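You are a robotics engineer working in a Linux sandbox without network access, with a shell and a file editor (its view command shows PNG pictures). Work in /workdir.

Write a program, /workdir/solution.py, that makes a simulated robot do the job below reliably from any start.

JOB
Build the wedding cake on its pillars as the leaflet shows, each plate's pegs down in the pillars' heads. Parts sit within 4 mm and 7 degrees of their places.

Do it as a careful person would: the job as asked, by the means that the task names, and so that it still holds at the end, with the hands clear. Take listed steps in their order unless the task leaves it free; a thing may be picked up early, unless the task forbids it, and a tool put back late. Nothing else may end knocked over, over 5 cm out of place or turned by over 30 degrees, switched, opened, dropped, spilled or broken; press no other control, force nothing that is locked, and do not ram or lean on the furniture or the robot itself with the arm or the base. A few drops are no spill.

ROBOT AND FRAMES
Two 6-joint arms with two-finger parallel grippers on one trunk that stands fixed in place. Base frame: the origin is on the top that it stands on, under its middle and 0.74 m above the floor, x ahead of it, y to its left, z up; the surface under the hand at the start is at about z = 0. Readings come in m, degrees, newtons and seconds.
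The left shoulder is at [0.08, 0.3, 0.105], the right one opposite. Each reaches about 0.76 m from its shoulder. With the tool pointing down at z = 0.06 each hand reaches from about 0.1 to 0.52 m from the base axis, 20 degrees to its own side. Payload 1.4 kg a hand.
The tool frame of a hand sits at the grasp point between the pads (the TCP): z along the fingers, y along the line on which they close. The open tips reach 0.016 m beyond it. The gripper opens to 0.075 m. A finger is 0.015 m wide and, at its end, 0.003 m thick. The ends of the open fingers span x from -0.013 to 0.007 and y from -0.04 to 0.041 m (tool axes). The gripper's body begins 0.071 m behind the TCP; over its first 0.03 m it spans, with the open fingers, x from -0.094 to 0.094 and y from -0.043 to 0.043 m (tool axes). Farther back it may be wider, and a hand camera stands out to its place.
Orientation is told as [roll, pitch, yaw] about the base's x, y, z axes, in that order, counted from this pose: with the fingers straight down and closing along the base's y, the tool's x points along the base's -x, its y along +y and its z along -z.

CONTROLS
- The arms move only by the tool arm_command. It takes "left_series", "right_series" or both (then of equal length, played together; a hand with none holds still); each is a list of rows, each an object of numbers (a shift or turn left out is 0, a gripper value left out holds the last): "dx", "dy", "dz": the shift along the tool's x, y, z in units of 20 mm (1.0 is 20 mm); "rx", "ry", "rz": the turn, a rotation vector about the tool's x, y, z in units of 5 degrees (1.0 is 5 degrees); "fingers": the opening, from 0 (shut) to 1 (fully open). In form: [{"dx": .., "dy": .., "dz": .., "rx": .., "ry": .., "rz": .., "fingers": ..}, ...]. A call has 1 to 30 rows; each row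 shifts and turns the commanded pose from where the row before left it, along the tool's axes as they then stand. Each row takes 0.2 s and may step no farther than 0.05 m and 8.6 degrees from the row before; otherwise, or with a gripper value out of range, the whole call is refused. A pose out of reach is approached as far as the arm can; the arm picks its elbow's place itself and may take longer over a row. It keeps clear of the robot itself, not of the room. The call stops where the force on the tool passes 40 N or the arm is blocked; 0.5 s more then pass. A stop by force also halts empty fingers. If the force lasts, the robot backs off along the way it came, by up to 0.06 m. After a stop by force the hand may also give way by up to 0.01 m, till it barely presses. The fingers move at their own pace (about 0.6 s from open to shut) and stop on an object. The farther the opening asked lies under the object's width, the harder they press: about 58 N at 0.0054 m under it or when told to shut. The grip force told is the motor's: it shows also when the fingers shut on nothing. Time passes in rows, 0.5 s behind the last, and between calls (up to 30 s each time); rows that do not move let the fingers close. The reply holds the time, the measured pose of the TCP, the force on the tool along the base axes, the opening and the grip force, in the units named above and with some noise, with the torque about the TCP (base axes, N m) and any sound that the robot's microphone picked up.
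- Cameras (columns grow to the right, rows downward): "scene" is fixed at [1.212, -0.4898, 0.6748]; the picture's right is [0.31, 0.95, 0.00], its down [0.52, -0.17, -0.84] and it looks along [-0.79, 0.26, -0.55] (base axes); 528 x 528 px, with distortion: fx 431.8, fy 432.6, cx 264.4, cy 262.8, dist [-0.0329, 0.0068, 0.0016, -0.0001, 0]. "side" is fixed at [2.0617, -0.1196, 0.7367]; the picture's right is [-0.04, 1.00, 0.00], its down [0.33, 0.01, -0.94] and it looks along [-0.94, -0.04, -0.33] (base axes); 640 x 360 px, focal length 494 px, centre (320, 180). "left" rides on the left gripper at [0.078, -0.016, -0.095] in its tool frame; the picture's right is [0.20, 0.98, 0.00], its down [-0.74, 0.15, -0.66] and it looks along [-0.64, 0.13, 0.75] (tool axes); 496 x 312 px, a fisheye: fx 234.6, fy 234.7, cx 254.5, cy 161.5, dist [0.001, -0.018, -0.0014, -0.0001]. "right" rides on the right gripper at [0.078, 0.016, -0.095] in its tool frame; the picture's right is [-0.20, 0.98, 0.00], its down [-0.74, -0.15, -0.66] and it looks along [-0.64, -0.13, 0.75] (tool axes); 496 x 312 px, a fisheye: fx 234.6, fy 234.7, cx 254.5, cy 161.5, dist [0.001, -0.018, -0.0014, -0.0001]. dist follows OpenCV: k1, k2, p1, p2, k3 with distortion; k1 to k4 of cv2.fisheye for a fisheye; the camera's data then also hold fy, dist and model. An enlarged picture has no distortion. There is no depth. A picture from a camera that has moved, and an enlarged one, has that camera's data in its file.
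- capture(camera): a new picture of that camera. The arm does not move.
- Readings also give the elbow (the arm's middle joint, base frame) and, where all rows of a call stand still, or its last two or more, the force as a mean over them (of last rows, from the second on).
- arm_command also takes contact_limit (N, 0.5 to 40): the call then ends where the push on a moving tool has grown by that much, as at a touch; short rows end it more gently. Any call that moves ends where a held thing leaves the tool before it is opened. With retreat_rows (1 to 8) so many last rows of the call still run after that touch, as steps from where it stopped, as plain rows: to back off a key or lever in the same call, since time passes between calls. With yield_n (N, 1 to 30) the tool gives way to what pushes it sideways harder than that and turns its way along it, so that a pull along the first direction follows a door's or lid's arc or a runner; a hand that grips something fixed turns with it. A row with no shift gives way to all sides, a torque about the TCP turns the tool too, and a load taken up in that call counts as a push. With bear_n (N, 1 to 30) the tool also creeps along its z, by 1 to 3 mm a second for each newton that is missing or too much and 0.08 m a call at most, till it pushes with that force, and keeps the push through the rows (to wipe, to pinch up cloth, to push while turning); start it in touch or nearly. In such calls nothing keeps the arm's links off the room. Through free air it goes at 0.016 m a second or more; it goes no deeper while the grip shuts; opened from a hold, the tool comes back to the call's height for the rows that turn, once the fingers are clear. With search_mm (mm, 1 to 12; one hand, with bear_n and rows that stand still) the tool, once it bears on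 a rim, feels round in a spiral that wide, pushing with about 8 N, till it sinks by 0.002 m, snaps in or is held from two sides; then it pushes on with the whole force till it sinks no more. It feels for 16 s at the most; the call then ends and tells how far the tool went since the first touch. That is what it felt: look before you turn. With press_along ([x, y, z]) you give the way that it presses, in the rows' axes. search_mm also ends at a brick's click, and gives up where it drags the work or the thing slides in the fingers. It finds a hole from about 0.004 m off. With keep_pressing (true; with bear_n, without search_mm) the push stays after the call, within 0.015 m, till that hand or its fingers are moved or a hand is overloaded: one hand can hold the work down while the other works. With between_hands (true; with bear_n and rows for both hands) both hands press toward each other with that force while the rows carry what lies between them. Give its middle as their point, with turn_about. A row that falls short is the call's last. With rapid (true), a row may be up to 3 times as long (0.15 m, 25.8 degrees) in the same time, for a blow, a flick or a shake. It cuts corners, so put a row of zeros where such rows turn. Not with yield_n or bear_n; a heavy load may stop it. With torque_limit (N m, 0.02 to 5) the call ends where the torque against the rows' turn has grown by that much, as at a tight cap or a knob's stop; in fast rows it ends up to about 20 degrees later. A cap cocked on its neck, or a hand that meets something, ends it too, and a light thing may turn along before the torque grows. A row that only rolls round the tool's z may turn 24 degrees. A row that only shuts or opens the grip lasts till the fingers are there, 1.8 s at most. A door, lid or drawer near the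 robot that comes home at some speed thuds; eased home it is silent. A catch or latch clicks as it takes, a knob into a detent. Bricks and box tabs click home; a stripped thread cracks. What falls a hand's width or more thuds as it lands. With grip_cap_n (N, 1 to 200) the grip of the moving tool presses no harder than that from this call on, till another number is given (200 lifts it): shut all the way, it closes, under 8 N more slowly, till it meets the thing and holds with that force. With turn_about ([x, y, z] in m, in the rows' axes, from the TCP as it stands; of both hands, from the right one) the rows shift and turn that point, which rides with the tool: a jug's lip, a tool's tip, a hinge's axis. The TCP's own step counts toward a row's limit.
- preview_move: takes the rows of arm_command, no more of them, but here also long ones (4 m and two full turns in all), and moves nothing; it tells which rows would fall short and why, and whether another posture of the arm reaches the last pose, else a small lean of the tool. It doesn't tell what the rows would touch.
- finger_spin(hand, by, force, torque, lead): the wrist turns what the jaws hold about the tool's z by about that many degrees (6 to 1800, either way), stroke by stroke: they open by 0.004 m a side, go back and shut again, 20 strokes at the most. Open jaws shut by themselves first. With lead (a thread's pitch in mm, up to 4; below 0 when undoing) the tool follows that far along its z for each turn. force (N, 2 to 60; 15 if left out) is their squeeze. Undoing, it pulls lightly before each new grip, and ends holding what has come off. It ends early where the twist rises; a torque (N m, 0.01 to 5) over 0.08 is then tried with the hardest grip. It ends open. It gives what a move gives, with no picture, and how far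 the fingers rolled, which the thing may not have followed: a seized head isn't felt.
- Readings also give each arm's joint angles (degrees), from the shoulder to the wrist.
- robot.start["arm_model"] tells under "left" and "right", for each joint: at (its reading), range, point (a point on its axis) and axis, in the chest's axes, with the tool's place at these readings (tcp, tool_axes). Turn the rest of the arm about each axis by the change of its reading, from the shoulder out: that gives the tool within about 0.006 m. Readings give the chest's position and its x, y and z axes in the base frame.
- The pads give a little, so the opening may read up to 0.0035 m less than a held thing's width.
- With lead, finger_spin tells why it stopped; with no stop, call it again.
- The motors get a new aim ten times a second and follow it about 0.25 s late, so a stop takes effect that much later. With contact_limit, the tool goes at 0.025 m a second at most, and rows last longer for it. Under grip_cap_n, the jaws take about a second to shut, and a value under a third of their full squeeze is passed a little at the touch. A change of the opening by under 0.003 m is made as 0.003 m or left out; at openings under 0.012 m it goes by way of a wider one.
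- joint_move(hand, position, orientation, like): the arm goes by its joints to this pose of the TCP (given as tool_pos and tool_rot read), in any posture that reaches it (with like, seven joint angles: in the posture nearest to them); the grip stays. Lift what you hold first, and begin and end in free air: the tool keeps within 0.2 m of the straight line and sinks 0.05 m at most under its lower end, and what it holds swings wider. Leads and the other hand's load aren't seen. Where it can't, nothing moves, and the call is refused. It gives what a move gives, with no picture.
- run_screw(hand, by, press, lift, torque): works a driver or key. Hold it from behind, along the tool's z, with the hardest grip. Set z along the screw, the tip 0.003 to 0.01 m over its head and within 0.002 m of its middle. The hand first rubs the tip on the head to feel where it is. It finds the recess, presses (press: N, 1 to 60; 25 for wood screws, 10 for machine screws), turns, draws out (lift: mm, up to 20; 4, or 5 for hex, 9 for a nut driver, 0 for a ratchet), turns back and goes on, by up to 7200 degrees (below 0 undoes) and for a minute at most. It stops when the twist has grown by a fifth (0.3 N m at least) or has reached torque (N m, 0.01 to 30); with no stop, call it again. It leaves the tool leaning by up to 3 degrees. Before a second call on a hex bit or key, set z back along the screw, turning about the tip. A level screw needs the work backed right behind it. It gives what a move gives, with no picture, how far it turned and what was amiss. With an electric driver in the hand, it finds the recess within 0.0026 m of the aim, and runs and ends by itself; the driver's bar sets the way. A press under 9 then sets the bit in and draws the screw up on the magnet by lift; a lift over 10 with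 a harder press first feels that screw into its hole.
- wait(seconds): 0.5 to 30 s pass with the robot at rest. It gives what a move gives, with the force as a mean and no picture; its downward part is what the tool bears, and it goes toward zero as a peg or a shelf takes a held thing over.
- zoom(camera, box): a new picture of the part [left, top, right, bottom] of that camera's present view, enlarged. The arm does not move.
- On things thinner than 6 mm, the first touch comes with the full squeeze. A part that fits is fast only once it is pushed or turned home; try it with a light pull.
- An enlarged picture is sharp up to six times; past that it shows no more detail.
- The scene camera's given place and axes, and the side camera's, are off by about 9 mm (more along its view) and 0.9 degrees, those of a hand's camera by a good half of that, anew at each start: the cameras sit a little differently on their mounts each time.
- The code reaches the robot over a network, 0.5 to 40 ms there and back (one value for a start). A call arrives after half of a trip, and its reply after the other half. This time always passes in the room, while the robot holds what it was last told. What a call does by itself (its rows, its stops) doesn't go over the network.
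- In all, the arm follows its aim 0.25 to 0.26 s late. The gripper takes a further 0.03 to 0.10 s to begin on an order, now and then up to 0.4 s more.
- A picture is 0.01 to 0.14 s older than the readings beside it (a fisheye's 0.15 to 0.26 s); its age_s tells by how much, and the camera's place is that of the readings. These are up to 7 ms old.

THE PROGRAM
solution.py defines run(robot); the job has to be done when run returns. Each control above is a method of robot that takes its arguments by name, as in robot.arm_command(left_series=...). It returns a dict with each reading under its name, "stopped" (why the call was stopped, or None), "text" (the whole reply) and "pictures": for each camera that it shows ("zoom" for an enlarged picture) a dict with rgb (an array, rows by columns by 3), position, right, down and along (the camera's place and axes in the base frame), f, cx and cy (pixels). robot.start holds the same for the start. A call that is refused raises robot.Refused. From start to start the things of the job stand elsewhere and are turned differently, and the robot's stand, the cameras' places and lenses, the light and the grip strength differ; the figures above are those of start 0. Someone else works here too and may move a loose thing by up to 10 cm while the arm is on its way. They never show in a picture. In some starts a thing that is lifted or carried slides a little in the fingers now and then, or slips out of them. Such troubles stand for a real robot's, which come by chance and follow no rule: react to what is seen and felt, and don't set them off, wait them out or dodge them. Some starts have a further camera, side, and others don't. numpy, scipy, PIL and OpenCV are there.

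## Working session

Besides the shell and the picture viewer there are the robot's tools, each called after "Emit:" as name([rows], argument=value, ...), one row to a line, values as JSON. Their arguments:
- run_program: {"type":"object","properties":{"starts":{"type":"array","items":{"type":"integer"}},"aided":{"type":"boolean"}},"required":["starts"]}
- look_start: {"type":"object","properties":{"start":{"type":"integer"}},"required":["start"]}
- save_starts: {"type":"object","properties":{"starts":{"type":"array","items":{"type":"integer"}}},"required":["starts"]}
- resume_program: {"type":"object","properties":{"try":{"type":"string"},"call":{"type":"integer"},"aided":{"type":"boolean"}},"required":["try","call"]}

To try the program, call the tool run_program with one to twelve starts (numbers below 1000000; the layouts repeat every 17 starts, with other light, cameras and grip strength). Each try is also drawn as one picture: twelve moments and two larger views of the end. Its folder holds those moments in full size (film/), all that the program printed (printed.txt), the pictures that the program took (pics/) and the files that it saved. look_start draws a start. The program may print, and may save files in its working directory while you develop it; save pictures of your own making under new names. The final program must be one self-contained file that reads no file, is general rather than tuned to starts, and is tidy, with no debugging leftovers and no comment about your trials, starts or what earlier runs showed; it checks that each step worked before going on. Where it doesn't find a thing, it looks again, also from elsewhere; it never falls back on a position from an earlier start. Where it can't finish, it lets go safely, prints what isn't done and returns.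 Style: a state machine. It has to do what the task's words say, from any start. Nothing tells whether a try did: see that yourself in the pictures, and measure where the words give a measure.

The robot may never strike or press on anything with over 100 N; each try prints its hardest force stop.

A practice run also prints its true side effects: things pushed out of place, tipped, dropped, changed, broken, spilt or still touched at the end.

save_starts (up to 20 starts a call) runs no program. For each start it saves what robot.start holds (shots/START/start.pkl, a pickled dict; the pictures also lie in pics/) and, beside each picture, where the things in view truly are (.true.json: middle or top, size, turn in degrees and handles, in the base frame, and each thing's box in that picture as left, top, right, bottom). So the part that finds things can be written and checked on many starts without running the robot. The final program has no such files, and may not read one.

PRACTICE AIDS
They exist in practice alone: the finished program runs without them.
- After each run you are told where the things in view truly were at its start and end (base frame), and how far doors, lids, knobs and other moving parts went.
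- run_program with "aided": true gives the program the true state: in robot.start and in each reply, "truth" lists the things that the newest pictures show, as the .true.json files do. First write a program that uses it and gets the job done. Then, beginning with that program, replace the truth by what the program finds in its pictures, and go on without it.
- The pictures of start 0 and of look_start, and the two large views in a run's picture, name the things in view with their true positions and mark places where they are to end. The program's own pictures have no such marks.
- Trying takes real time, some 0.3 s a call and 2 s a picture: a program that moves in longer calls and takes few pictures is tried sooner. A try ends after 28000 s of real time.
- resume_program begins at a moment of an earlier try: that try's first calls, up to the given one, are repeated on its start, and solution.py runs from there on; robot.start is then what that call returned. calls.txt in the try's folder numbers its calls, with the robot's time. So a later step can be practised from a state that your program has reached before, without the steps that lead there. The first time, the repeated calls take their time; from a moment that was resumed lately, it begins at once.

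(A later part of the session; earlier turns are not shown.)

```bash
cd /workdir; cat src/i_plans.py
```

```text
# ---------------------------------------------------------------- choosing grips

Step = namedtuple("Step", "kind carrier seat")                  # seat: the place in the carrier's frame
Pick = namedtuple("Pick", "cost pilot thing hold spin grip")    # the grip is that on the thing turned by the spin
Pinch = namedtuple("Pinch", "cost tool ahead rise")
Nudge = namedtuple("Nudge", "cost thing tool distance")

PUSH_OPENING = 56 * MM
FINGER_TIP = FINGER[0, 0]
LONGEST_TURN = 28 * DEG     # how far the closing fingers can turn the heart in its socket
SLOPES = {25 * DEG: 0, 30 * DEG: 0.5, 35 * DEG: 4.5}    # a flat and skew pinch gets the most of a plate
SKEWS = {45 * DEG: 0, 25 * DEG: 0.6, 0: 1.2}


def cheapest(options, complaint):
    best = min(options, key=lambda option: option[0], default=(np.inf,))
    if not np.isfinite(best[0]):
        raise Trouble(complaint)
    return best


def lowest(poses, points):
    return apply(poses, points)[..., 2].min(-1)


def drawn_back(tools):
    """For each pose a path of two: the pose, and the one with the fingers drawn off a plate."""
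    return np.stack([tools, tools @ frame(-50 * MM * Z)], 1)


def best_seat(pilot, step, thing, grip, opening):
    """The cost and the pose, in its carrier's frame, of the seat that a thing is best set into with this grip."""
    tier = isinstance(step.kind, Tier)
    turns = np.arange(0, 360, 120 if tier else 10) * DEG
    places = frame(step.seat) @ turn(Z, turns)
    tools = step.carrier.pose @ places @ grip
    paths = raised(tools[:, None], np.array([0, 0.5, 1]) * (step.kind.depth + 40 * MM))
    if tier:
        costs = pilot.rate(np.concatenate([paths, drawn_back(tools)], 1), opening, without=[thing]) + 0.5 * (turns > 0)
    else:
        costs = pilot.rate(paths, opening, [step.carrier], [thing])
    if step.kind is HEART:      # unless it faces the front, it has to be turned afterwards
        costs += 2 * np.ceil(np.abs(wrap(turns, HEART.symmetry)).round(3) / LONGEST_TURN)
    return costs.min(), places[costs.argmin()]


def rate_grips(pilot, part, hold, grips):
    """The cost of coming down on a part with each of the grips."""
    tools = part.pose @ grips
    costs = pilot.rate(raised(tools[:, None], np.array([0, 0.035, 0.07])), hold.opening, [part.carrier], [part])
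    return np.where(lowest(tools, finger_points(hold.opening)) > 1 * MM, costs, np.inf)


def plan_pick(pilots, step, parts):
    """Chooses the arm, the part and the grip for a step with a small part. A fallen part goes first; where
    no grip on it suits the seat, it is at last taken with any grip, so as to be laid down another way."""
    picks = []
    for (rank, hold), pilot in itertools.product(enumerate(step.kind.holds), pilots):
        for heading, tilt in itertools.product(hold.headings, hold.tilts):
            grip = hold.grip(heading, tilt)
            cost = best_seat(pilot, step, parts[0], grip, hold.opening)[0] + 0.5 * abs(tilt - 35 * DEG) + 10 * rank
            for part in parts:
                base = cost if part.carrier else min(cost - 30, 100 + 10 * (abs(tilt) < 65 * DEG))
                if np.isfinite(base):
                    costs = base + rate_grips(pilot, part, hold, turn(Z, hold.spins) @ grip)
                    picks.append(Pick(costs.min(), pilot, part, hold, hold.spins[costs.argmin()], grip))
    return cheapest(picks, f"no grip on the {step.kind.name} can be reached")


def plan_turn(pilots, heart):
    """Chooses the first of the pinches that turn the seated heart to the front, one way round or the other."""
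    hold, askew, plans = HEART.holds[0], wrap(yaw_of(heart.local), HEART.symmetry), []
    grips = np.concatenate([hold.grip(heading, hold.tilts) for heading in hold.headings])

    def pinch(spin):
        rated = [(pilot, rate_grips(pilot, heart, hold, turn(Z, spin) @ grips)) for pilot in pilots]
        return min((Pick(costs.min(), pilot, heart, hold, spin, grips[costs.argmin()]) for pilot, costs in rated),
                   key=lambda pick: pick.cost)

    for angle in (-askew, np.sign(askew) * HEART.symmetry - askew):
        pinches = [pinch(spin) for spin in np.linspace(0, angle, int(abs(angle) / LONGEST_TURN) + 2)[1:]]
        plans.append(pinches[0]._replace(cost=sum(each.cost for each in pinches)))
    return cheapest(plans, "the heart topper cannot be reached to turn it")


def pinch_opening(slope):
    """With the lower fingertip on the table, the upper one just clears the plate."""
    return (MIDDLE.deck + 1.5 * MM) / np.cos(slope) - FINGER[0, 2]


def pinch_grip(tier, slope, side, skew):
    """The tool's pose with one fingertip on the table under a tier's plate and the other at the cake.
    The fingers point past the tier's middle by `skew`, with their straight edges towards it."""
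    turned, opening = pointing(0, np.pi / 2 - slope, side * np.pi / 2), pinch_opening(slope)
    up = np.sign(turned[2, 1])
    upper, lower = apply(turned, np.array([[FINGER_EDGE * (skew > 0), up * opening / 2, FINGER_TIP],
                                           [0, -up * (opening / 2 + FINGER[0, 2]), FINGER_TIP]]))
    return frame((-tier.radius * radial(side * skew) - upper) * [1, 1, 0] - lower * Z) @ turned


def lifting(tool, ahead, rise, shares):
    """Poses on which a pinched tier is lifted while the hand comes level."""
    heading, slope = heading_of(tool), np.arcsin(-tool[2, 2])
    way = [frame(origin(tool) + share * rise * Z + share ** 2 * ahead * heading,
                 rot(np.cross(heading, Z) * slope * share) @ tool[:3, :3]) for share in shares]
    return np.stack(way, -3)


def plan_pinch(pilot, thing):
    """Chooses from where to pinch a tier on the table, and how to lift it."""
    options, plans = [], [Pinch(np.inf, None, 0, 0)]
    for slope, side, skew in itertools.product(SLOPES, (-1, 1), SKEWS):
        tools = standing(origin(thing.pose), np.arange(-120, 121, 4) * DEG) @ pinch_grip(thing.kind, slope, side, skew)
        before = backed(tools, 22 * MM)
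        costs = pilot.rate(np.stack([tools, before, raised(before, 0.04), raised(before, 0.09)], 1),
                           pinch_opening(slope), [thing], room=12 * MM)
        costs += (SLOPES[slope] + SKEWS[skew]) * (1 if thing.kind is MIDDLE else 0.4)
        options += [(costs[i], tools[i]) for i in costs.argsort()[:2] if np.isfinite(costs[i])]
    for cost, tool in sorted(options, key=lambda option: option[0])[:6]:
        ahead, rise = grid((0, 0.04, 0.08, 0.12), (0.13, 0.17, 0.21, 0.25))
        paths = lifting(tool, ahead[:, None], rise[:, None], np.linspace(0.2, 1, 5))
        costs = pilot.rate(paths, 6 * MM, without=[thing], room=12 * MM) + 8 * ahead + 6 * rise
        plans.append(Pinch(cost + costs.min(), tool, ahead[costs.argmin()], rise[costs.argmin()]))
    return min(plans, key=lambda plan: plan.cost)


def plan_nudge(pilot, wanted):
    """Chooses a push with both fingertips on some tier's plate that makes room to pinch the wanted tier."""
    world, plans = pilot.world, [Nudge(np.inf, None, None, 0)]
    loose = [tier for tier in world.tiers[1:] if tier.carrier is None]
    for distance, thing, heading in itertools.product((0.04, 0.07, 0.1, 0.13, 0.16), loose, np.radians(range(-120, 121, 15))):
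        start, rims = thing.pose, thing.kind.body[1].rims()
        others = [World.MAST, pilot.arm.kinematics.turret] + world.solids([thing])
        way = frame(np.linspace(0, 1, 5)[:, None] * distance * radial(heading)) @ start
        room = clearance(apply(way, rims), 0, others)
        if (min(plan.cost for plan in plans) < 5 + 30 * distance or room.min() < min(room[0] - 2 * MM, 15 * MM)
                or not world.on_table(apply(way[-1], 0.75 * rims))):
            continue
        tips = frame([-np.sqrt(thing.kind.plate ** 2 - (PUSH_OPENING / 2) ** 2), 0, 6 * MM])
        tools = standing(origin(start), heading) @ tips @ pointing(0, np.radians([20, 35, 50])) @ frame(-FINGER_TIP * Z)
        before = backed(tools, 25 * MM)
        costs = pilot.rate(np.stack([raised(before, 0.09), before, tools, backed(tools, -distance)], 1), PUSH_OPENING,
                           without=[thing], room=12 * MM)
        if np.isfinite(costs.min()):
            thing.put(way[-1])
            cost = costs.min() + plan_pinch(pilot, wanted).cost + 10 * distance
            thing.put(start)
            plans.append(Nudge(cost, thing, tools[costs.argmin()], distance))
    return min(plans, key=lambda plan: plan.cost)


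def level_grips(pilot, step, tier):
    """The grips with a tier's plate between level fingers that suit its seat, each with its cost there."""
    grips = [tier.kind.hold.grip(heading, np.pi / 2, roll)
             for heading, roll in itertools.product(np.arange(0, 360, 10) * DEG, (-90 * DEG, 90 * DEG))]
    rated = [(best_seat(pilot, step, tier, grip, tier.kind.hold.opening)[0], grip) for grip in grips]
    return [(cost, grip) for cost, grip in rated if np.isfinite(cost)]


def between_hands(giver, taker, given, grip, opening):
    """The least room between two hands with these grips, also while either is drawn back."""
    mine, theirs = (pilot.arm.kinematics.hand_spheres for pilot in (giver, taker))
    hand = finger_solids(opening) + [RAIL, Balls(mine[:, :3], mine[:, 3])]
    tools = (inv(drawn_back(given[None]))[0, :, None] @ drawn_back(grip[None])).reshape(-1, 4, 4)
    return min(clearance(apply(tools, theirs[:, :3]), theirs[:, 3], hand).min(),
               clearance(apply(tools, finger_points(opening)), 0, hand).min())


def plan_handover(giver, taker, step, tier):
    """Chooses where the held tier is handed over, and the taker's grip."""
    given, near = inv(tier.local), (origin(tier.pose) + origin(step.carrier.pose)) / 2
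    x, y, z, yaw = grid(np.arange(0.4, 0.66, 0.05), np.arange(-0.3, 0.11, 0.05), (0.17, 0.22, 0.27, 0.32),
                        np.arange(0, 360, 15) * DEG)
    places, opening, plans = standing(np.c_[x, y, z], yaw), tier.kind.hold.opening, []
    room = clearance(apply(places, tier.kind.body[1].rims()), 0, giver.world.solids([tier]))
    costs = giver.rate(drawn_back(places @ given), opening, room=40 * MM)
    costs += 4 * norm(origin(places) - near) + np.where(room > 45 * MM, 0, np.inf)
    kept = costs.argsort()[:300]
    places, costs = places[kept], costs[kept]
    for seating, grip in level_grips(taker, step, tier):
        gap = between_hands(giver, taker, given, grip, opening)
        if gap > 30 * MM:
            total = costs + seating + taker.rate(drawn_back(places @ grip), opening, without=[tier], room=40 * MM)
            total += max(70 * MM / gap, 1)
            plans.append((total.min(), places[total.argmin()], grip))
    return cheapest(plans, f"there is no place to hand the {tier.kind.name} over")[1:]


def plan_retake(pilot, step, tier):
    """Chooses the grip on a tier that rests askew on its pillars."""
    plans = [(cost + pilot.rate(drawn_back((tier.pose @ grip)[None]), tier.kind.hold.opening, without=[tier])[0], grip)
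             for cost, grip in level_grips(pilot, step, tier)]
    return cheapest(plans, f"the {tier.kind.name} cannot be taken up again")[1]


def plan_set_down(pilot):
    """Chooses a free place on the table for what the hand holds. Gives the tool's pose at which
    the load touches it, and that from which the fingers leave: a tier is let down flat first."""
    arm, points, tier = pilot.arm, pilot.load_points(), pilot.has_tier()
    tilt, roll = (62 * DEG, np.sign(arm.pose[2, 1]) * 90 * DEG) if tier else (5 * DEG, 0)
    x, y, heading = grid(np.arange(0.2, 0.7, 0.03), np.arange(-0.5, 0.2, 0.03), np.arange(-120, 121, 20) * DEG)
    tools = frame(np.c_[x, y, 0 * x]) @ pointing(heading, tilt, roll)
    room = clearance(apply(tools, points) * [1, 1, 0] + 5 * MM * Z, 0, pilot.obstacles())
    kept = pilot.world.on_table(apply(tools, points), 20 * MM) & (room > 10 * MM)
    tools, room = tools[kept], room[kept]
    touch = raised(tools, -lowest(tools, points))
    leave = raised(tools, 2 * MM - lowest(tools, finger_points(arm.wide))) if tier else touch
    costs = pilot.rate(np.stack([touch, raised(touch, 60 * MM), leave, backed(leave, 25 * MM)], 1), arm.wide)
    costs += 100 * MM / room + 3 * norm(origin(touch) - origin(arm.pose))
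    return cheapest(zip(costs, touch, leave), "there is no free place on the table")[1:]
```

```bash
cd /workdir; cat src/j_job.py
```

```text
# ---------------------------------------------------------------- the job

State = enum.Enum("State", "BEGIN SURVEY CALIBRATE CHOOSE PICK CLEAR_WAY NUDGE PINCH HAND_OVER SEAT CHECK FACE_FRONT "
                           "INSPECT RECOVER SEEK RETAKE SET_DOWN GIVE_UP END")

SETBACKS = Trouble, ValueError, cv2.error       # the last two: a picture or a pose that the sums cannot use


class Job:
    """The state machine. Each state is the method of its name, which returns the next state."""

    PATIENCE = 10       # troubles in one step before the job is given up
    FUMBLES = 4         # troubles with one grip before the thing is set down and taken anew

    def __init__(self, robot):
        link = Link(robot)
        self.arms = [Arm(link, "right"), Arm(link, "left")]
        self.eyes = Eyes(link, self.arms)
        self.world = World(self.eyes)
        self.pilots = [Pilot(self.world, *self.arms), Pilot(self.world, *self.arms[::-1])]
        self.giver, self.taker = self.pilots
        bottom, middle, top = self.world.tiers
        self.steps = [Step(POSY, bottom, BOTTOM.sockets[3]),
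                      *[Step(TALL, bottom, socket) for socket in BOTTOM.sockets[:3]],
                      Step(MIDDLE, bottom, (BOTTOM.height + TALL.height - MIDDLE.depth) * Z),
                      *[Step(SHORT, middle, socket) for socket in MIDDLE.sockets],
                      Step(TOP, middle, (MIDDLE.height + SHORT.height - TOP.depth) * Z),
                      Step(HEART, top, TOP.sockets[0])]
        self.done = []                      # the thing that each finished step has set
        self.calibrated = []
        self.pilot = self.thing = self.plan = None      # who works on what, and how
        self.missed = None                  # a thing that a hand's camera did not find in its place
        self.troubles = self.fumbles = self.nudges = 0

    @property
    def step(self):
        """The first step that is not done, or else the last."""
        return self.steps[min(len(self.done), len(self.steps) - 1)]

    def run(self):
        state = State.BEGIN
        while state is not State.END:
            for pilot in self.pilots:
                pilot.whim = 0.3 * max(self.troubles - 1, 0)
            try:
                state = getattr(self, state.name.lower())()
            except SETBACKS as trouble:
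                print(f"Trouble in {state.name}: {trouble}.")
                self.troubles += 1
                self.fumbles += 1
                state = State.RECOVER if self.troubles <= self.PATIENCE else State.GIVE_UP

    # ---- finding everything

    def begin(self):
        """Lifts both hands out of the view and levels the scene camera on the tiers."""
        for pilot in self.pilots:
            if origin(pilot.arm.pose)[2] < 0.16:
                pilot.arm.shift(raised(pilot.arm.pose, 60 * MM) @ turn(Y, -10 * DEG), 20 * MM)
            pilot.park()
        sightings = {tier: self.world.find(tier)[1] for tier in self.world.tiers}
        sightings = {tier: found for tier, found in sightings.items() if found.sure(0.6)}
        if sightings:
            poses = self.world.level_scene_camera(list(sightings.values()))
            self.locate(self.world.leaflet)
            for tier, pose in zip(sightings, poses):
                self.world.stand(tier, pose)
        return State.SURVEY

    def park(self):
        for pilot in self.pilots:
            pilot.park()

    def viewpoints(self, point):
        """Brings one hand's camera after the other to places from which it sees a point; yields its arm."""
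        for pilot in self.pilots:
            self.park()
            for q in [] if pilot.has_tier() else pilot.lookouts(point, 2):
                pilot.travel(q)
                pilot.arm.rest()
                yield pilot.arm
        self.park()

    def searches(self, thing):
        """Ever wider searches for a thing on the table, at last with the hands' cameras."""
        places = World.AREA if thing.lost_at is None else [thing.lost_at * [1, 1, 0]]
        if thing.local is not None:
            yield self.world.measure(thing, None, 6 * MM, FIRM)
            places = [origin(thing.pose)]
        yield self.world.find(thing)
        for place in places:
            for arm in self.viewpoints(place + thing.kind.middle):
                yield self.world.find(thing, arm, place + thing.kind.middle)

    def locate(self, thing):
        for view, found in self.searches(thing):
            if found.sure(0.52) and found.merit > 0.25:
                self.world.stand(thing, grounded(view, found.pose))
                self.park()
                return
        raise Trouble(f"the {thing.kind.name} is not to be seen")

    def survey(self):
        """Parks the hands and finds anew whatever is not in its place."""
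        self.park()
        doubtful = self.world.doubtful()
        for thing in self.world.standing:
            if thing in doubtful or thing is self.missed:
                self.locate(thing)
        self.missed = None
        return State.CALIBRATE if len(self.calibrated) < len(self.pilots) else State.CHOOSE

    def calibrate(self):
        """Looks at the bottom tier and at the fingers from many postures of one arm."""
        pilot, bottom = self.pilots[len(self.calibrated)], self.world.tiers[0]
        arm, tier_views, finger_views = pilot.arm, 0, 0
        arm.calibration, before = Calibration(arm.kinematics), bottom.pose
        for q in pilot.lookouts(bottom.middle + 25 * MM * Z, 8):
            pilot.travel(q, FULL_OPENING)
            arm.rest()
            view, found = self.world.measure(bottom, arm, (30 if tier_views else 70) * MM, [0.1] * 3 + [0.02] * 3)
            if found.sure(0.6):
                arm.calibration.add(view, found, bottom.pose)
                tier_views += 1
            if finger_views < 3:
                view = self.eyes.look(arm, origin(arm.pose), 55 * MM)
                view.solids = []
                found = fit(view, finger_edges(arm.opening), arm.pose, [0.01] * 3 + [0.004] * 3, (24, 16, 10, 6, 3, 2))
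                if found.sure(0.6):
                    arm.calibration.add(view, found)
                    finger_views += 1
        pilot.park()
        self.locate(bottom)
        off, askew = apart(before, bottom.pose)
        if off > 2 * MM or askew > 1.5 * DEG:
            raise Trouble("the bottom tier was moved during the calibration")
        if tier_views < 6 or not finger_views:
            raise Trouble(f"the {arm.side} hand's camera showed too little for a calibration")
        self.calibrated.append(pilot)
        return State.SURVEY

    def choose(self):
        """Picks the state that carries the present step on from where it stands."""
        if any(thing.lost for thing in self.world.things):
            return State.SEEK
        if len(self.done) == len(self.steps):
            return State.INSPECT if self.faces_front() else State.FACE_FRONT
        if any(pilot.load() for pilot in self.pilots):
            if self.fumbles >= self.FUMBLES:
                return State.SET_DOWN
            return State.HAND_OVER if self.giver.has_tier() else State.SEAT
        if isinstance(self.step.kind, Part):
            return State.PICK
        self.thing = next(tier for tier in self.world.tiers if tier.kind is self.step.kind)
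        return State.CLEAR_WAY if self.thing.carrier is None else State.RETAKE

    def watch(self):
        """Makes sure that nothing was moved while the hand was on its way."""
        for thing in self.world.doubtful():
            view, found = self.world.find(thing)
            if found.merit > 0.55 and apart(grounded(view, found.pose), thing.pose)[0] > 10 * MM:
                raise Trouble(f"the {thing.kind.name} has been moved")

    def sight(self, thing, arm, span=10 * MM, focus=None):
        """Moves a thing, with all that it stands on, to where the hand's camera sees it."""
        arm.rest()
        root = thing.root
        stands = root.carrier is None and root in self.world.standing
        view, found = self.world.measure(thing, arm, span, FALLEN if root in self.world.parts else UPRIGHT, focus=focus)
        moved = found.pose @ inv(thing.pose) @ root.pose
        if not found.sure() or stands and abs(origin(moved)[2]) > 10 * MM:
            self.missed = root if stands else None
            if root in self.world.parts:
                root.lose()
            raise Trouble(f"the {thing.kind.name} is not where it was")
        root.put(moved, root.carrier)
        return view

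    def sight_held(self, thing, arm):
        view, found = self.world.measure_held(thing, arm)
        if not arm.holds() or not found.sure():
            raise Trouble(f"the {thing.kind.name} is not to be seen in the fingers")
        thing.put(found.pose, arm)
        return view

    def check_pegs(self, view, tier):
        """Plans anew where a held tier's pegs prove to be turned otherwise than was thought."""
        pose = self.world.by_pegs(view, tier, tier.pose)
        if apart(pose, tier.pose)[1] > 30 * DEG:
            tier.put(alike(pose, self.world.tiers[0].pose, tier.kind.symmetry), tier.carrier)
            raise Trouble(f"the {tier.kind.name}'s pegs are not where they were thought to be")

    # ---- taking a thing up

    def grasp(self, arm, thing, hold, spin=0.0):
        arm.rest(6, opening=0, grip_cap_n=hold.force)
        if not arm.holds(hold.width):
            if isinstance(thing.kind, Part) and self.troubles > 1 and thing not in self.done:
                thing.lose()
            raise Trouble(f"the fingers did not close on the {thing.kind.name}")
        thing.put(thing.pose @ turn(Z, spin), arm)
        self.fumbles = 0

    def reach_for(self, pick):
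        """Brings the open fingers round a small part, guided by the hand's camera."""
        _, self.pilot, self.thing, hold, spin, grip = pick
        arm, part, grip = self.pilot.arm, self.thing, turn(Z, spin) @ grip
        self.pilot.go(raised(part.pose @ grip, 70 * MM), hold.opening)
        self.watch()
        for height, span in ((70 * MM, 20 * MM), (38 * MM, 8 * MM)):
            arm.approach([raised(part.pose @ grip, height)])
            self.sight(part.carrier or part, arm, span, (part.middle, 75 * MM))
        arm.approach(raised(part.pose @ grip, np.array([30, 12, 0]) * MM))
        return part.pose @ grip

    def pick(self):
        """Draws a small part out of its block, or lifts it from where it fell."""
        free = [part for part in self.world.parts if part.kind is self.step.kind and part not in self.done]
        pick = plan_pick(self.pilots, self.step, free)
        arm, tool = pick.pilot.arm, self.reach_for(pick)
        self.grasp(arm, pick.thing, pick.hold, pick.spin)
        arm.shift(raised(tool, 30 * MM), 6 * MM)
        arm.shift(raised(tool, 70 * MM))
        arm.rest()
        self.sight_held(pick.thing, arm)
        return State.SEAT

    def come_down(self, tier, tool, back, opening):
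        """Brings the fingers down to the table before a tier; gives the tool's pose, corrected by sight."""
        arm, offset = self.pilot.arm, frame(-origin(tier.pose)) @ tool
        self.pilot.go(raised(backed(tool, back), 90 * MM), opening)
        self.watch()
        for height, span in ((90 * MM, 20 * MM), (30 * MM, 10 * MM)):
            arm.approach([raised(backed(tool, back), height)])
            self.sight(tier, arm, span)
            tool = frame(origin(tier.pose)) @ offset
        arm.approach(raised(backed(tool, back), np.array([12, 5]) * MM))
        return tool

    def clear_way(self):
        """Finds the flattest pinch on the next tier, after pushing a tier aside where that helps."""
        self.pilot = self.giver
        plans = [plan_pinch(self.pilot, self.thing)]
        if plans[0].cost > 7.5 and self.nudges < 4:
            plans.append(plan_nudge(self.pilot, self.thing))
        self.plan = cheapest(plans, f"the {self.thing.kind.name}'s plate cannot be reached")
        return State.PINCH if isinstance(self.plan, Pinch) else State.NUDGE

    def nudge(self):
        """Pushes a tier along the table by its plate."""
        arm, (_, tier, tool, distance) = self.pilot.arm, self.plan
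        self.nudges += 1
        end = backed(self.come_down(tier, tool, 25 * MM, PUSH_OPENING), -distance)
        self.missed = tier
        arm.approach(backed(end, np.array([distance + 15 * MM, distance / 2, 0])))
        tier.put(frame(distance * heading_of(end)) @ tier.pose)
        arm.shift(backed(end, 25 * MM))
        arm.shift(raised(backed(end, 25 * MM), 90 * MM))
        return State.SURVEY

    def pinch(self):
        """Pinches a tier's plate on the table and lifts it level."""
        arm, tier, plan = self.pilot.arm, self.thing, self.plan
        tool = self.come_down(tier, plan.tool, 22 * MM, pinch_opening(np.arcsin(-plan.tool[2, 2])))
        arm.land(backed(tool, -3 * MM))
        arm.rest(3, opening=0, grip_cap_n=tier.kind.hold.force)
        if not 2.5 * MM < arm.opening < 12 * MM:
            raise Trouble(f"the fingers did not close on the {tier.kind.name}'s plate")
        way = lifting(tool, plan.ahead, plan.rise, np.linspace(0, 1, 25)[1:])
        tier.carrier, tier.local = arm, inv(way[-1]) @ frame(origin(way[-1]) - origin(tool)) @ tier.pose
        self.fumbles = 0
        arm.play([arm.reading_for(pose) for pose in way])
        self.sight_lifted(tier, arm)
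        return State.HAND_OVER

    def sight_lifted(self, tier, arm):
        """Finds how a tier has come to lie in the fingers, and from its pegs how it is turned."""
        arm.rest()
        tool, pose = arm.pose, tier.pose @ frame(tier.kind.hold.height * Z)
        between = frame(-tool[:3, 1] * ((origin(pose) - origin(tool)) @ tool[:3, 1])) @ tier.pose
        view, found = self.world.measure(tier, arm, 15 * MM, LOOSE, between, np.arange(-24, 25, 6) * DEG)
        if not found.sure():
            raise Trouble(f"the {tier.kind.name} is not to be seen in the fingers")
        pose = self.world.by_pegs(view, tier, found.pose)
        tier.put(alike(pose, self.world.tiers[0].pose, tier.kind.symmetry), arm)

    def take_by_rim(self, tier, grip):
        """Slides the taker's level fingers over the plate of a tier that is off the table, and shuts them."""
        arm = self.taker.arm
        self.taker.go(tier.pose @ grip @ frame(-55 * MM * Z), tier.kind.hold.opening)
        for back, span in ((55 * MM, 25 * MM), (24 * MM, 8 * MM)):
            arm.approach([tier.pose @ grip @ frame(-back * Z)])
            self.check_pegs(self.sight(tier, arm, span), tier)
        arm.approach(tier.pose @ grip @ frame(np.outer([-10 * MM, 0], Z)))
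        self.grasp(arm, tier, tier.kind.hold)
        self.pilot = self.taker

    def hand_over(self):
        """Passes the tier to the other arm, which can hold it level above the cake."""
        arm, tier = self.giver.arm, self.thing
        place, grip = plan_handover(self.giver, self.taker, self.step, tier)
        self.giver.go(place @ inv(tier.local))
        arm.rest()
        self.check_pegs(self.sight_held(tier, arm), tier)
        sag = origin(arm.command)[2] - origin(arm.reading)[2]
        self.take_by_rim(tier, grip)
        self.taker.arm.line(raised(self.taker.arm.command, sag), 5 * MM)
        arm.relax()
        arm.rest(3, opening=tier.kind.hold.opening + 8 * MM)
        arm.shift(arm.pose @ frame(-50 * MM * Z))
        self.giver.park()
        return State.SEAT

    # ---- setting a thing in its place

    def line_up(self, seat):
        """Holds the thing just above its seat, by what the hand's camera shows of both."""
        arm, thing, carrier = self.pilot.arm, self.thing, self.step.carrier
        for gap in np.array([25, 5, 5, 5, 5, 5]) * MM:
            arm.approach([carrier.pose @ raised(seat, thing.kind.depth + gap) @ inv(thing.local)])
            self.sight(carrier, arm, gap + 2 * MM)
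            self.sight_held(thing, arm)
            off, askew = apart(carrier.pose @ raised(seat, thing.kind.depth + 5 * MM), thing.pose)
            if off < 1.5 * MM and askew < 1.5 * DEG:
                return
        raise Trouble(f"the {thing.kind.name} cannot be lined up over its seat")

    def seat(self):
        """Carries the thing over its seat, lines it up and lets it down."""
        arm, thing, carrier, depth = self.pilot.arm, self.thing, self.step.carrier, self.thing.kind.depth
        cost, seat = best_seat(self.pilot, self.step, thing, inv(thing.local), arm.wide)
        if not np.isfinite(cost):
            self.fumbles += 1 if isinstance(thing.kind, Tier) else self.FUMBLES
            raise Trouble(f"the {thing.kind.name}'s seat cannot be reached with this grip")
        self.pilot.go(carrier.pose @ raised(seat, depth + 40 * MM) @ inv(thing.local))
        self.line_up(seat)
        tool, tier = carrier.pose @ seat @ inv(thing.local), isinstance(thing.kind, Tier)
        short = 0 if tier else np.clip(2 * MM - lowest(inv(thing.local), finger_points(arm.wide)), 0, 12 * MM)
        arm.lower(raised(tool, np.linspace(depth, max(short, 1 * MM), 2 + int(depth / (8 * MM)))))
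        arm.relax(in_place=tier)
        thing.put(carrier.pose @ seat, carrier)
        arm.open()
        arm.shift(arm.pose @ frame(-50 * MM * Z) if tier else raised(arm.pose, 60 * MM))
        return State.CHECK

    def sits(self, thing, arm):
        """Whether a camera shows the thing in its place on its carrier; gives the pose seen, or None."""
        below = self.world.measure(thing.carrier, arm, 10 * MM, UPRIGHT)[1]
        place = below.pose @ thing.local
        view, found = self.world.measure(thing, arm, 4 * MM, SEATED, place)
        middle, wanted = (origin(pose @ frame(thing.kind.middle)) for pose in (found.pose, place))
        aside = norm(np.cross(middle - wanted, unit(middle - origin(view.pose))))
        askew = apart(found.pose, place)[1] if isinstance(thing.kind, Tier) else lean_of(inv(place) @ found.pose)
        if below.sure() and found.sure() and aside < 3 * MM and askew < 5 * DEG:
            return inv(below.pose) @ found.pose

    def confirm(self, thing, arm):
        """Looks at a seated thing, and from elsewhere if need be; one that is not in its place counts as lost."""
        for camera in itertools.chain([arm], self.viewpoints(thing.middle)):
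            local = self.sits(thing, camera)
            if local is not None:
                return local
        thing.lose()
        raise Trouble(f"the {thing.kind.name} does not sit in its place")

    def check(self):
        """Makes sure that the step has worked."""
        thing = self.thing
        self.pilot.arm.rest()
        local = self.confirm(thing, self.pilot.arm)
        if isinstance(thing.kind, Tier):
            thing.local = alike(local, np.eye(4), thing.kind.symmetry)
        self.done.append(thing)
        self.troubles = self.nudges = 0
        return State.SURVEY

    def faces_front(self):
        return abs(wrap(yaw_of(self.done[-1].local), HEART.symmetry)) < 3 * DEG

    def face_front(self):
        """Turns the heart in its socket towards the front, by shutting the fingers on it."""
        pick = plan_turn(self.pilots, self.done[-1])
        arm, heart, top = pick.pilot.arm, pick.thing, pick.thing.carrier
        self.reach_for(pick)
        self.grasp(arm, heart, pick.hold, pick.spin)
        heart.put(heart.pose, top)
        arm.open()
        arm.shift(raised(arm.pose, 60 * MM))
        self.done.pop()
        return State.CHECK

    def inspect(self):
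        """Looks the finished cake over once the hands are clear."""
        heart = self.done.pop()
        self.confirm(heart, None)
        self.done.append(heart)
        self.park()
        print("The cake is built.")
        return State.END

    # ---- troubles

    def clear_hands(self):
        """Notes what has left the fingers and takes the hands into free air."""
        for pilot in self.pilots:
            for thing in [] if pilot.arm.holds() else pilot.load():
                thing.lose()
        for pilot in sorted(self.pilots, key=lambda pilot: len(pilot.load())):
            pilot.withdraw(25 * MM if isinstance(self.step.kind, Tier) else 0)

    def recover(self):
        self.clear_hands()
        for thing in self.world.group(self.world.tiers[0])[1:]:
            if thing not in self.done:
                thing.lose()
        return State.SURVEY

    def leads(self, part):
        """Places where a fallen part may be: where it was lost, where the scene camera shows its like, and round."""
        around = [part.lost_at * [1, 1, 0] + shift for shift in sorted(lattice(0.2, 0.2, X, Y), key=norm)]
        around = [place for place in around if self.world.on_table(place[None], 0.1)]
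        yield self.world.below(part.lost_at)
        for place in around:
            found = self.world.hunt(part, None, place)
            if found.merit > 0.45:
                yield origin(found.pose)
        yield from around

    def seek(self):
        """Looks for a thing that has left the fingers or is not in its seat."""
        thing, step = next(thing for thing in self.world.things if thing.lost), self.step
        if isinstance(thing.kind, Tier):
            seat = step.carrier.pose @ frame(step.seat)
            found = self.world.measure(thing, None, 25 * MM, LOOSE, seat, np.arange(-60, 60, 6) * DEG)[1]
            if found.sure(0.55) and apart(found.pose, seat)[0] < 35 * MM:
                thing.put(alike(found.pose, seat, thing.kind.likeness), step.carrier)
            else:
                self.locate(thing)
            return State.SURVEY
        for place in self.leads(thing):
            for arm in self.viewpoints(place):
                found = self.world.hunt(thing, arm, place)
                if found.merit > 0.55:
                    thing.put(found.pose)
                    return State.SURVEY
        print(f"The {thing.kind.name} is not to be found.")
        return State.GIVE_UP

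    def retake(self):
        """Lifts a tier that has come to rest askew on its pillars."""
        self.take_by_rim(self.thing, plan_retake(self.taker, self.step, self.thing))
        self.taker.arm.approach(raised(self.taker.arm.pose, np.array([15, 30]) * MM))
        return State.SEAT

    def set_down(self):
        """Lays what a hand holds on a free part of the table."""
        self.fumbles = 0
        for pilot in self.pilots:
            for thing in pilot.load():
                arm, (touch, leave) = pilot.arm, plan_set_down(pilot)
                pilot.go(raised(touch, 60 * MM))
                arm.approach(raised(touch, np.array([30, 8]) * MM))
                arm.shift(touch, 3 * MM)
                thing.lose()
                arm.relax()
                arm.open()
                arm.shift(leave, 4 * MM)
                arm.shift(backed(leave, 25 * MM * isinstance(thing.kind, Tier)), 5 * MM)
                arm.shift(raised(arm.pose, 60 * MM))
        return State.SURVEY

    def give_up(self):
        """Lets go safely and tells what is not done."""
        for action in (self.clear_hands, self.set_down, self.park):
            with contextlib.suppress(*SETBACKS):
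                action()
        left = [step.kind.name for step in self.steps[len(self.done):]] or ["turning the heart topper to the front"]
        print("Not done: " + ", ".join(left) + ".")
        return State.END


def run(robot):
    Job(robot).run()
```

```bash
cd /workdir; cat dev/mk.sh; cat dev/inject.py; ls dev; cat dev/trace.py 2>/dev/null | head -150; cat /tmp/ed.py
```

```text
#!/bin/bash
cd /workdir; cat src/[a-z]_*.py dev/devhooks.py $(for f in "$@"; do echo dev/$f.py; done) > solution.py; python3 -m py_compile solution.py

_B=np.array([[0.376, -0.157, 0.599, -0.284], [0.359, -0.142, 0.613, -0.281], [0.383, -0.16, 0.63, -0.297], [0.351, -0.162, 0.604, -0.277], [0.404, -0.15, 0.646, -0.333], [0.368, -0.205, 0.655, -0.324], [0.38, -0.164, 0.647, -0.323], [0.355, -0.19, 0.624, -0.309], [0.378, -0.184, 0.66, -0.328], [0.412, -0.123, 0.602, -0.278], [0.379, -0.162, 0.635, -0.338], [0.406, -0.145, 0.609, -0.298], [0.343, -0.127, 0.583, -0.271], [0.382, -0.122, 0.58, -0.257], [0.374, -0.116, 0.616, -0.281], [0.367, -0.199, 0.622, -0.325], [0.395, -0.109, 0.605, -0.301]])
_SC={2:{0:('drop',.5),9:('drop',.5)},3:{1:('drop',0),5:('drop',.5)},4:{2:('drop',.5),8:('miss',)},5:{6:('drop',1),9:('drop',0)},6:{4:('down',)},
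 7:{8:('downg',),9:('down',)},8:{3:('down',),4:('miss',)},9:{0:('drop',1),9:('drop',1)},10:{0:('drop',0),5:('drop',0)},11:{0:('down',),2:('drop',1)}}
_MY=[None]
def _sc(J):
    if _MY[0] is None:
        T={t['name']:t['centre'] for t in J.eyes.link.robot.start['truth']};L=norm(_B-(T['bottom cake tier'][:2]+T['middle cake tier'][:2])).argmin();_MY[0]=dict(_SC.get(L,{}));log('SCENARIO',L,_MY[0])
    return _MY[0].get(len(J.done),('',))
_go=Pilot.go
def _g(p,pose,opening=None):
    J=_J[0];s=_sc(J)
    if _ST[0]=='seat' and s[0]=='drop':
        del _MY[0][len(J.done)];arm=p.arm
        stops=np.array([arm.joints]+p.route(arm.kinematics.inverse(arm.reading_for(pose)),arm.opening));L=np.r_[0,np.cumsum(norm(np.diff(stops,axis=0)))];at=s[1]*L[-1]
        if s[1]: arm.swing([q for q,l in zip(stops[1:],L[1:]) if l<at]+[np.array([np.interp(at,L,c) for c in stops.T])],20*MM)
        log('   INJECT drop at',fmt(J.thing.pose));arm.open();arm.rest(8);arm.rest(6,opening=0);raise Trouble('injected drop')
    if (_ST[0]=='seat' and s[0]=='down') or (_ST[0]=='hand_over' and s[0]=='downg'):
        del _MY[0][len(J.done)];J.fumbles=5;raise Trouble('injected set down')
    _go(p,pose,opening)
Pilot.go=_g
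_lower=Arm.lower
def _l(arm,poses):
    J=_J[0]
    if _sc(J)[0]=='miss':
        del _MY[0][len(J.done)];c=frame(origin(J.thing.pose));P=c@turn(Z,(.14 if J.thing.kind is MIDDLE else .24))@inv(c)@poses[0];log('   INJECT miss');arm.approach([raised(P,5*MM),raised(P,1*MM)]);return
    _lower(arm,poses)
Arm.lower=_l
base0.py
devhooks.py
dl.py
e1.py
e10.py
e2.py
e3.py
e4.py
e5.py
e6.py
e7.py
e8.py
e9.py
fake.py
fit0.py
fitparts.py
g1.py
g2.py
g3.py
g4.py
inject.py
k1.py
k2.py
k3.py
lib.py
mk.sh
shapefit.py
t1.py
t10.py
t11.py
t12.py
t13.py
t14.py
t15.py
t16.py
t17.py
t18.py
t19.py
t2.py
t20.py
t21.py
t22.py
t23.py
t24.py
t25.py
t26.py
t27.py
t28.py
t29.py
t3.py
t30.py
t31.py
t4.py
t5.py
t6.py
trace.py
x0.py

_N=[0];_ST=[''];_J=[None];_TR={}
def _tname(k): return k.name.replace(' tier',' cake tier').replace(' pillar',' cake pillar')
def _wrap(cls,name,after):
    f=getattr(cls,name)
    def g(*a,**k):
        r=f(*a,**k);after(r,*a,**k);return r
    setattr(cls,name,g)
def _pic(tag,view,shape,pose):
    _N[0]+=1;n=f'{_N[0]:03d}_{_ST[0]}_{tag}'.replace(' ','_');_Image.fromarray(overlay(view,[(shape,pose)])).save(n+'.jpg',quality=85)
    if KEEP or _ST[0] in('seek','face_front'): _pickle.dump((view.image.astype(np.uint8),view.focal,view.centre,view.pose,[(type(s).__name__,tuple(s)) for s in view.solids],pose),open(n+'.pkl','wb'))
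    return n
KEEP=False
def _truth(thing,pose):
    c=[t for t in _J[0].eyes.link.reply.get('truth',[]) if t['name']==_tname(thing.kind)]
    if not c: return ''
    m=origin(pose@frame(thing.kind.middle));t=min(c,key=lambda t:norm(np.array(t['centre'])-m))
    return f"TRUE {np.round((m-t['centre'])*1e3)} yaw {t['yaw']} tilt {t['tilt']}"
def _measured(r,w,thing,arm,*a,**k):
    v,F=r;n=_pic(thing.kind.name+'_'+(arm.side if arm else 'scene'),v,w.shape(thing),F.pose)
    log('  ',n,f's={F.support:.2f} n={F.count} sh={F.shown:.2f}',fmt(F.pose),'' if thing.root.local is None else 'd '+diff(F.pose,thing.pose),_truth(thing,F.pose),('inhand %s'%np.round(origin(inv(arm.pose)@F.pose)*1e3,1)) if arm and thing.carrier is arm else '')
_wrap(World,'measure',_measured);_wrap(World,'measure_held',_measured)
def _added(r,c,view,found,target=None):
    if target is None: log('    fingers',_pic('fingers',view,finger_edges(.075),found.pose),round(found.support,2),np.round(c.errors[:6]*1e3,1))
_wrap(Calibration,'add',_added)
_play=Arm.play
def _p(s,commands,opening=None,**o):
    try: _play(s,commands,opening,**o)
    finally:
        if VERBOSE or s.link.reply['stopped'] or 'sound' in s.link.reply['text'] or 'heard' in s.link.reply['text']: show(s,f'      play{len(commands)} {"" if opening is None else round(opening*1e3)}')
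        if s.link.reply['stopped'] or 'thud' in s.link.reply['text']: log(s.link.reply['text'])
VERBOSE=True
Arm.play=_p
def _state(name):
    f=getattr(Job,name)
    def g(s):
        _J[0]=s;_ST[0]=name;t0=_time.process_time();log('==',name,len(s.done),'t',s.eyes.link.reply['time'],'cpu',round(t0))
        try: return f(s)
        except Trouble as e:
            log('!! TROUBLE',name,e)
            for c in ('scene','left','right'):
                r=s.eyes.link.robot.capture(camera=c);_N[0]+=1;_Image.fromarray(r['pictures'][c]['rgb']).save(f'{_N[0]:03d}_TROUBLE_{c}.jpg');_watch(r)
            raise
    setattr(Job,name,g)
for _s in State:
    if _s is not State.END: _state(_s.name.lower())
_wrap(Pilot,'route',lambda r,p,*a:log('    route',p.arm.side,len(r),np.degrees(r[-1]).round()))
_wrap(Job,'clear_way',lambda r,J:log('    PLAN',r.name,round(J.plan.cost,1),'slope',np.degrees(np.arcsin(-J.plan.tool[2,2])).round(),'head',np.degrees(np.arctan2(J.plan.tool[1,2],J.plan.tool[0,2])).round(),'up',J.plan.tool[2,1].round(1),J.plan[-2:] if r is State.PINCH else (J.plan.thing.kind.name,J.plan.distance)))
_SEEN={}
def _watch(r):
    T=r.get('truth') or []
    for t in T:
        k=t['name'];c=np.array(t['centre'])
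        if 'pillar' in k and 'block' not in k: continue
        if k in _SEEN and norm(c-_SEEN[k][0])>.004 and not any(_tname(x.kind)==k and x.carrier in _J[0].arms for x in _J[0].world.things): log('   ## truth moved',k,_SEEN[k],'->',c,t['yaw'],'tilt',t['tilt'],'t',r.get('time'))
        _SEEN[k]=(c,t['yaw'])
_wrap(Link,'call',lambda r,*a,**k:_watch(r))
_wrap(World,'unmoved',lambda r,w,t,v:r or log('   not unmoved',t.kind.name))

_wrap(World,'by_pegs',lambda r,*a:a[-2].kind is TOP and log('    pegs',[(round(f.support,2),f.count) for f in (fit(a[-3],TOP.peg_edges,p,np.multiply(SEATED,.2),(4,3,2)) for p in (a[-1],a[-1]@turn(Z,60*DEG)))]))
World.by_pegs=staticmethod(World.by_pegs)
_pp=plan_pick
def plan_pick(*a):
    r=_pp(*a);log('    PICK',r.pilot.arm.side,round(r.cost,1),'hold',r.hold[:2],'spin',np.degrees(r.spin).round(),'tilt',180-np.degrees(lean_of(r.grip)).round(),'loose',r.thing.carrier is None);return r
_pt=plan_turn
def plan_turn(*a):
    r=_pt(*a);log('    TURN',r.pilot.arm.side,round(r.cost,1),'spin',np.degrees(r.spin).round(),'tilt',180-np.degrees(lean_of(r.grip)).round());return r
_hunt=World.hunt
def _h(w,part,arm,near):
    _view=w.view;first=[]
    def v(*a):
        r=_view(*a)
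        if not first:
            first.append(1);_N[0]+=1;n=f'{_N[0]:03d}_HUNT_{arm.side if arm else "scene"}';_Image.fromarray(r.image.astype(np.uint8)).save(n+'.jpg',quality=90)
            T=[t for t in w.eyes.link.reply.get('truth',[]) if t['name']==_tname(part.kind)]
            _pickle.dump(dict(view=(r.image.astype(np.uint8),r.focal,r.centre,r.pose,[(type(s).__name__,tuple(s)) for s in r.arms]),things=[(t.local if t.carrier not in _J[0].arms else None,w.things.index(t.carrier) if t.carrier in w.things else None) for t in w.things],part=w.things.index(part),near=near,truth=T),open(n+'.pkl','wb'))
            log('   ',n,near.round(3),[(t['centre'],t['yaw'],t['tilt']) for t in T if t['tilt']>3])
        return r
    w.view=v
    try: F=_hunt(w,part,arm,near)
    finally: del w.view
    log('    hunt merit',round(F.merit,2),fmt(F.pose));return F
World.hunt=_h
def sub(f,a,b):
    f='/workdir/src/'+f;s=open(f).read(); assert s.count(a)==1,(f,a,s.count(a)); open(f,'w').write(s.replace(a,b))
```

```bash
cd /workdir; ls runs | tail -40; ls runs/019_start46 | head -20; tail -40 runs/019_start46/printed.txt | cut -c1-220
```

```text
016_start16
016_start3
016_start5
017_start17
017_start18
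017_start19
017_start20
017_start21
017_start22
017_start23
017_start24
017_start25
017_start26
017_start27
017_start28
018_start34
018_start35
018_start36
018_start37
018_start38
018_start39
018_start40
018_start41
018_start42
018_start43
018_start44
018_start45
019_start46
019_start47
019_start48
019_start49
019_start50
019_start51
019_start52
019_start53
019_start54
019_start55
019_start56
019_start57
020_start46
001_begin_bottom_tier_scene.jpg
002_begin_middle_tier_scene.jpg
003_begin_top_tier_scene.jpg
004_begin_leaflet_scene.jpg
005_survey_pillar_block_scene.jpg
006_survey_trimmings_block_scene.jpg
007_survey_trimmings_block_scene.jpg
008_survey_trimmings_block_scene.jpg
009_survey_trimmings_block_scene.jpg
010_survey_trimmings_block_scene.jpg
011_survey_trimmings_block_scene.jpg
012_calibrate_bottom_tier_right.jpg
013_calibrate_fingers.jpg
014_calibrate_bottom_tier_right.jpg
015_calibrate_fingers.jpg
016_calibrate_bottom_tier_right.jpg
017_calibrate_fingers.jpg
018_calibrate_bottom_tier_right.jpg
019_calibrate_bottom_tier_right.jpg
020_calibrate_bottom_tier_right.jpg
Trouble in PINCH: the right arm stopped: stopped in row 24 (right hand): the held thing left the tool; the commanded pose is now the measured one.
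Trouble in SEEK: the top tier is not to be seen.
Trouble in SEEK: the top tier is not to be seen.
Trouble in SEEK: the top tier is not to be seen.
Trouble in SEEK: the top tier is not to be seen.
Trouble in SEEK: the top tier is not to be seen.
Trouble in SEEK: the top tier is not to be seen.
Trouble in SEEK: the top tier is not to be seen.
Trouble in SEEK: the top tier is not to be seen.
Trouble in SEEK: the top tier is not to be seen.
Trouble in SEEK: the top tier is not to be seen.
Not done: top tier, heart topper.
```

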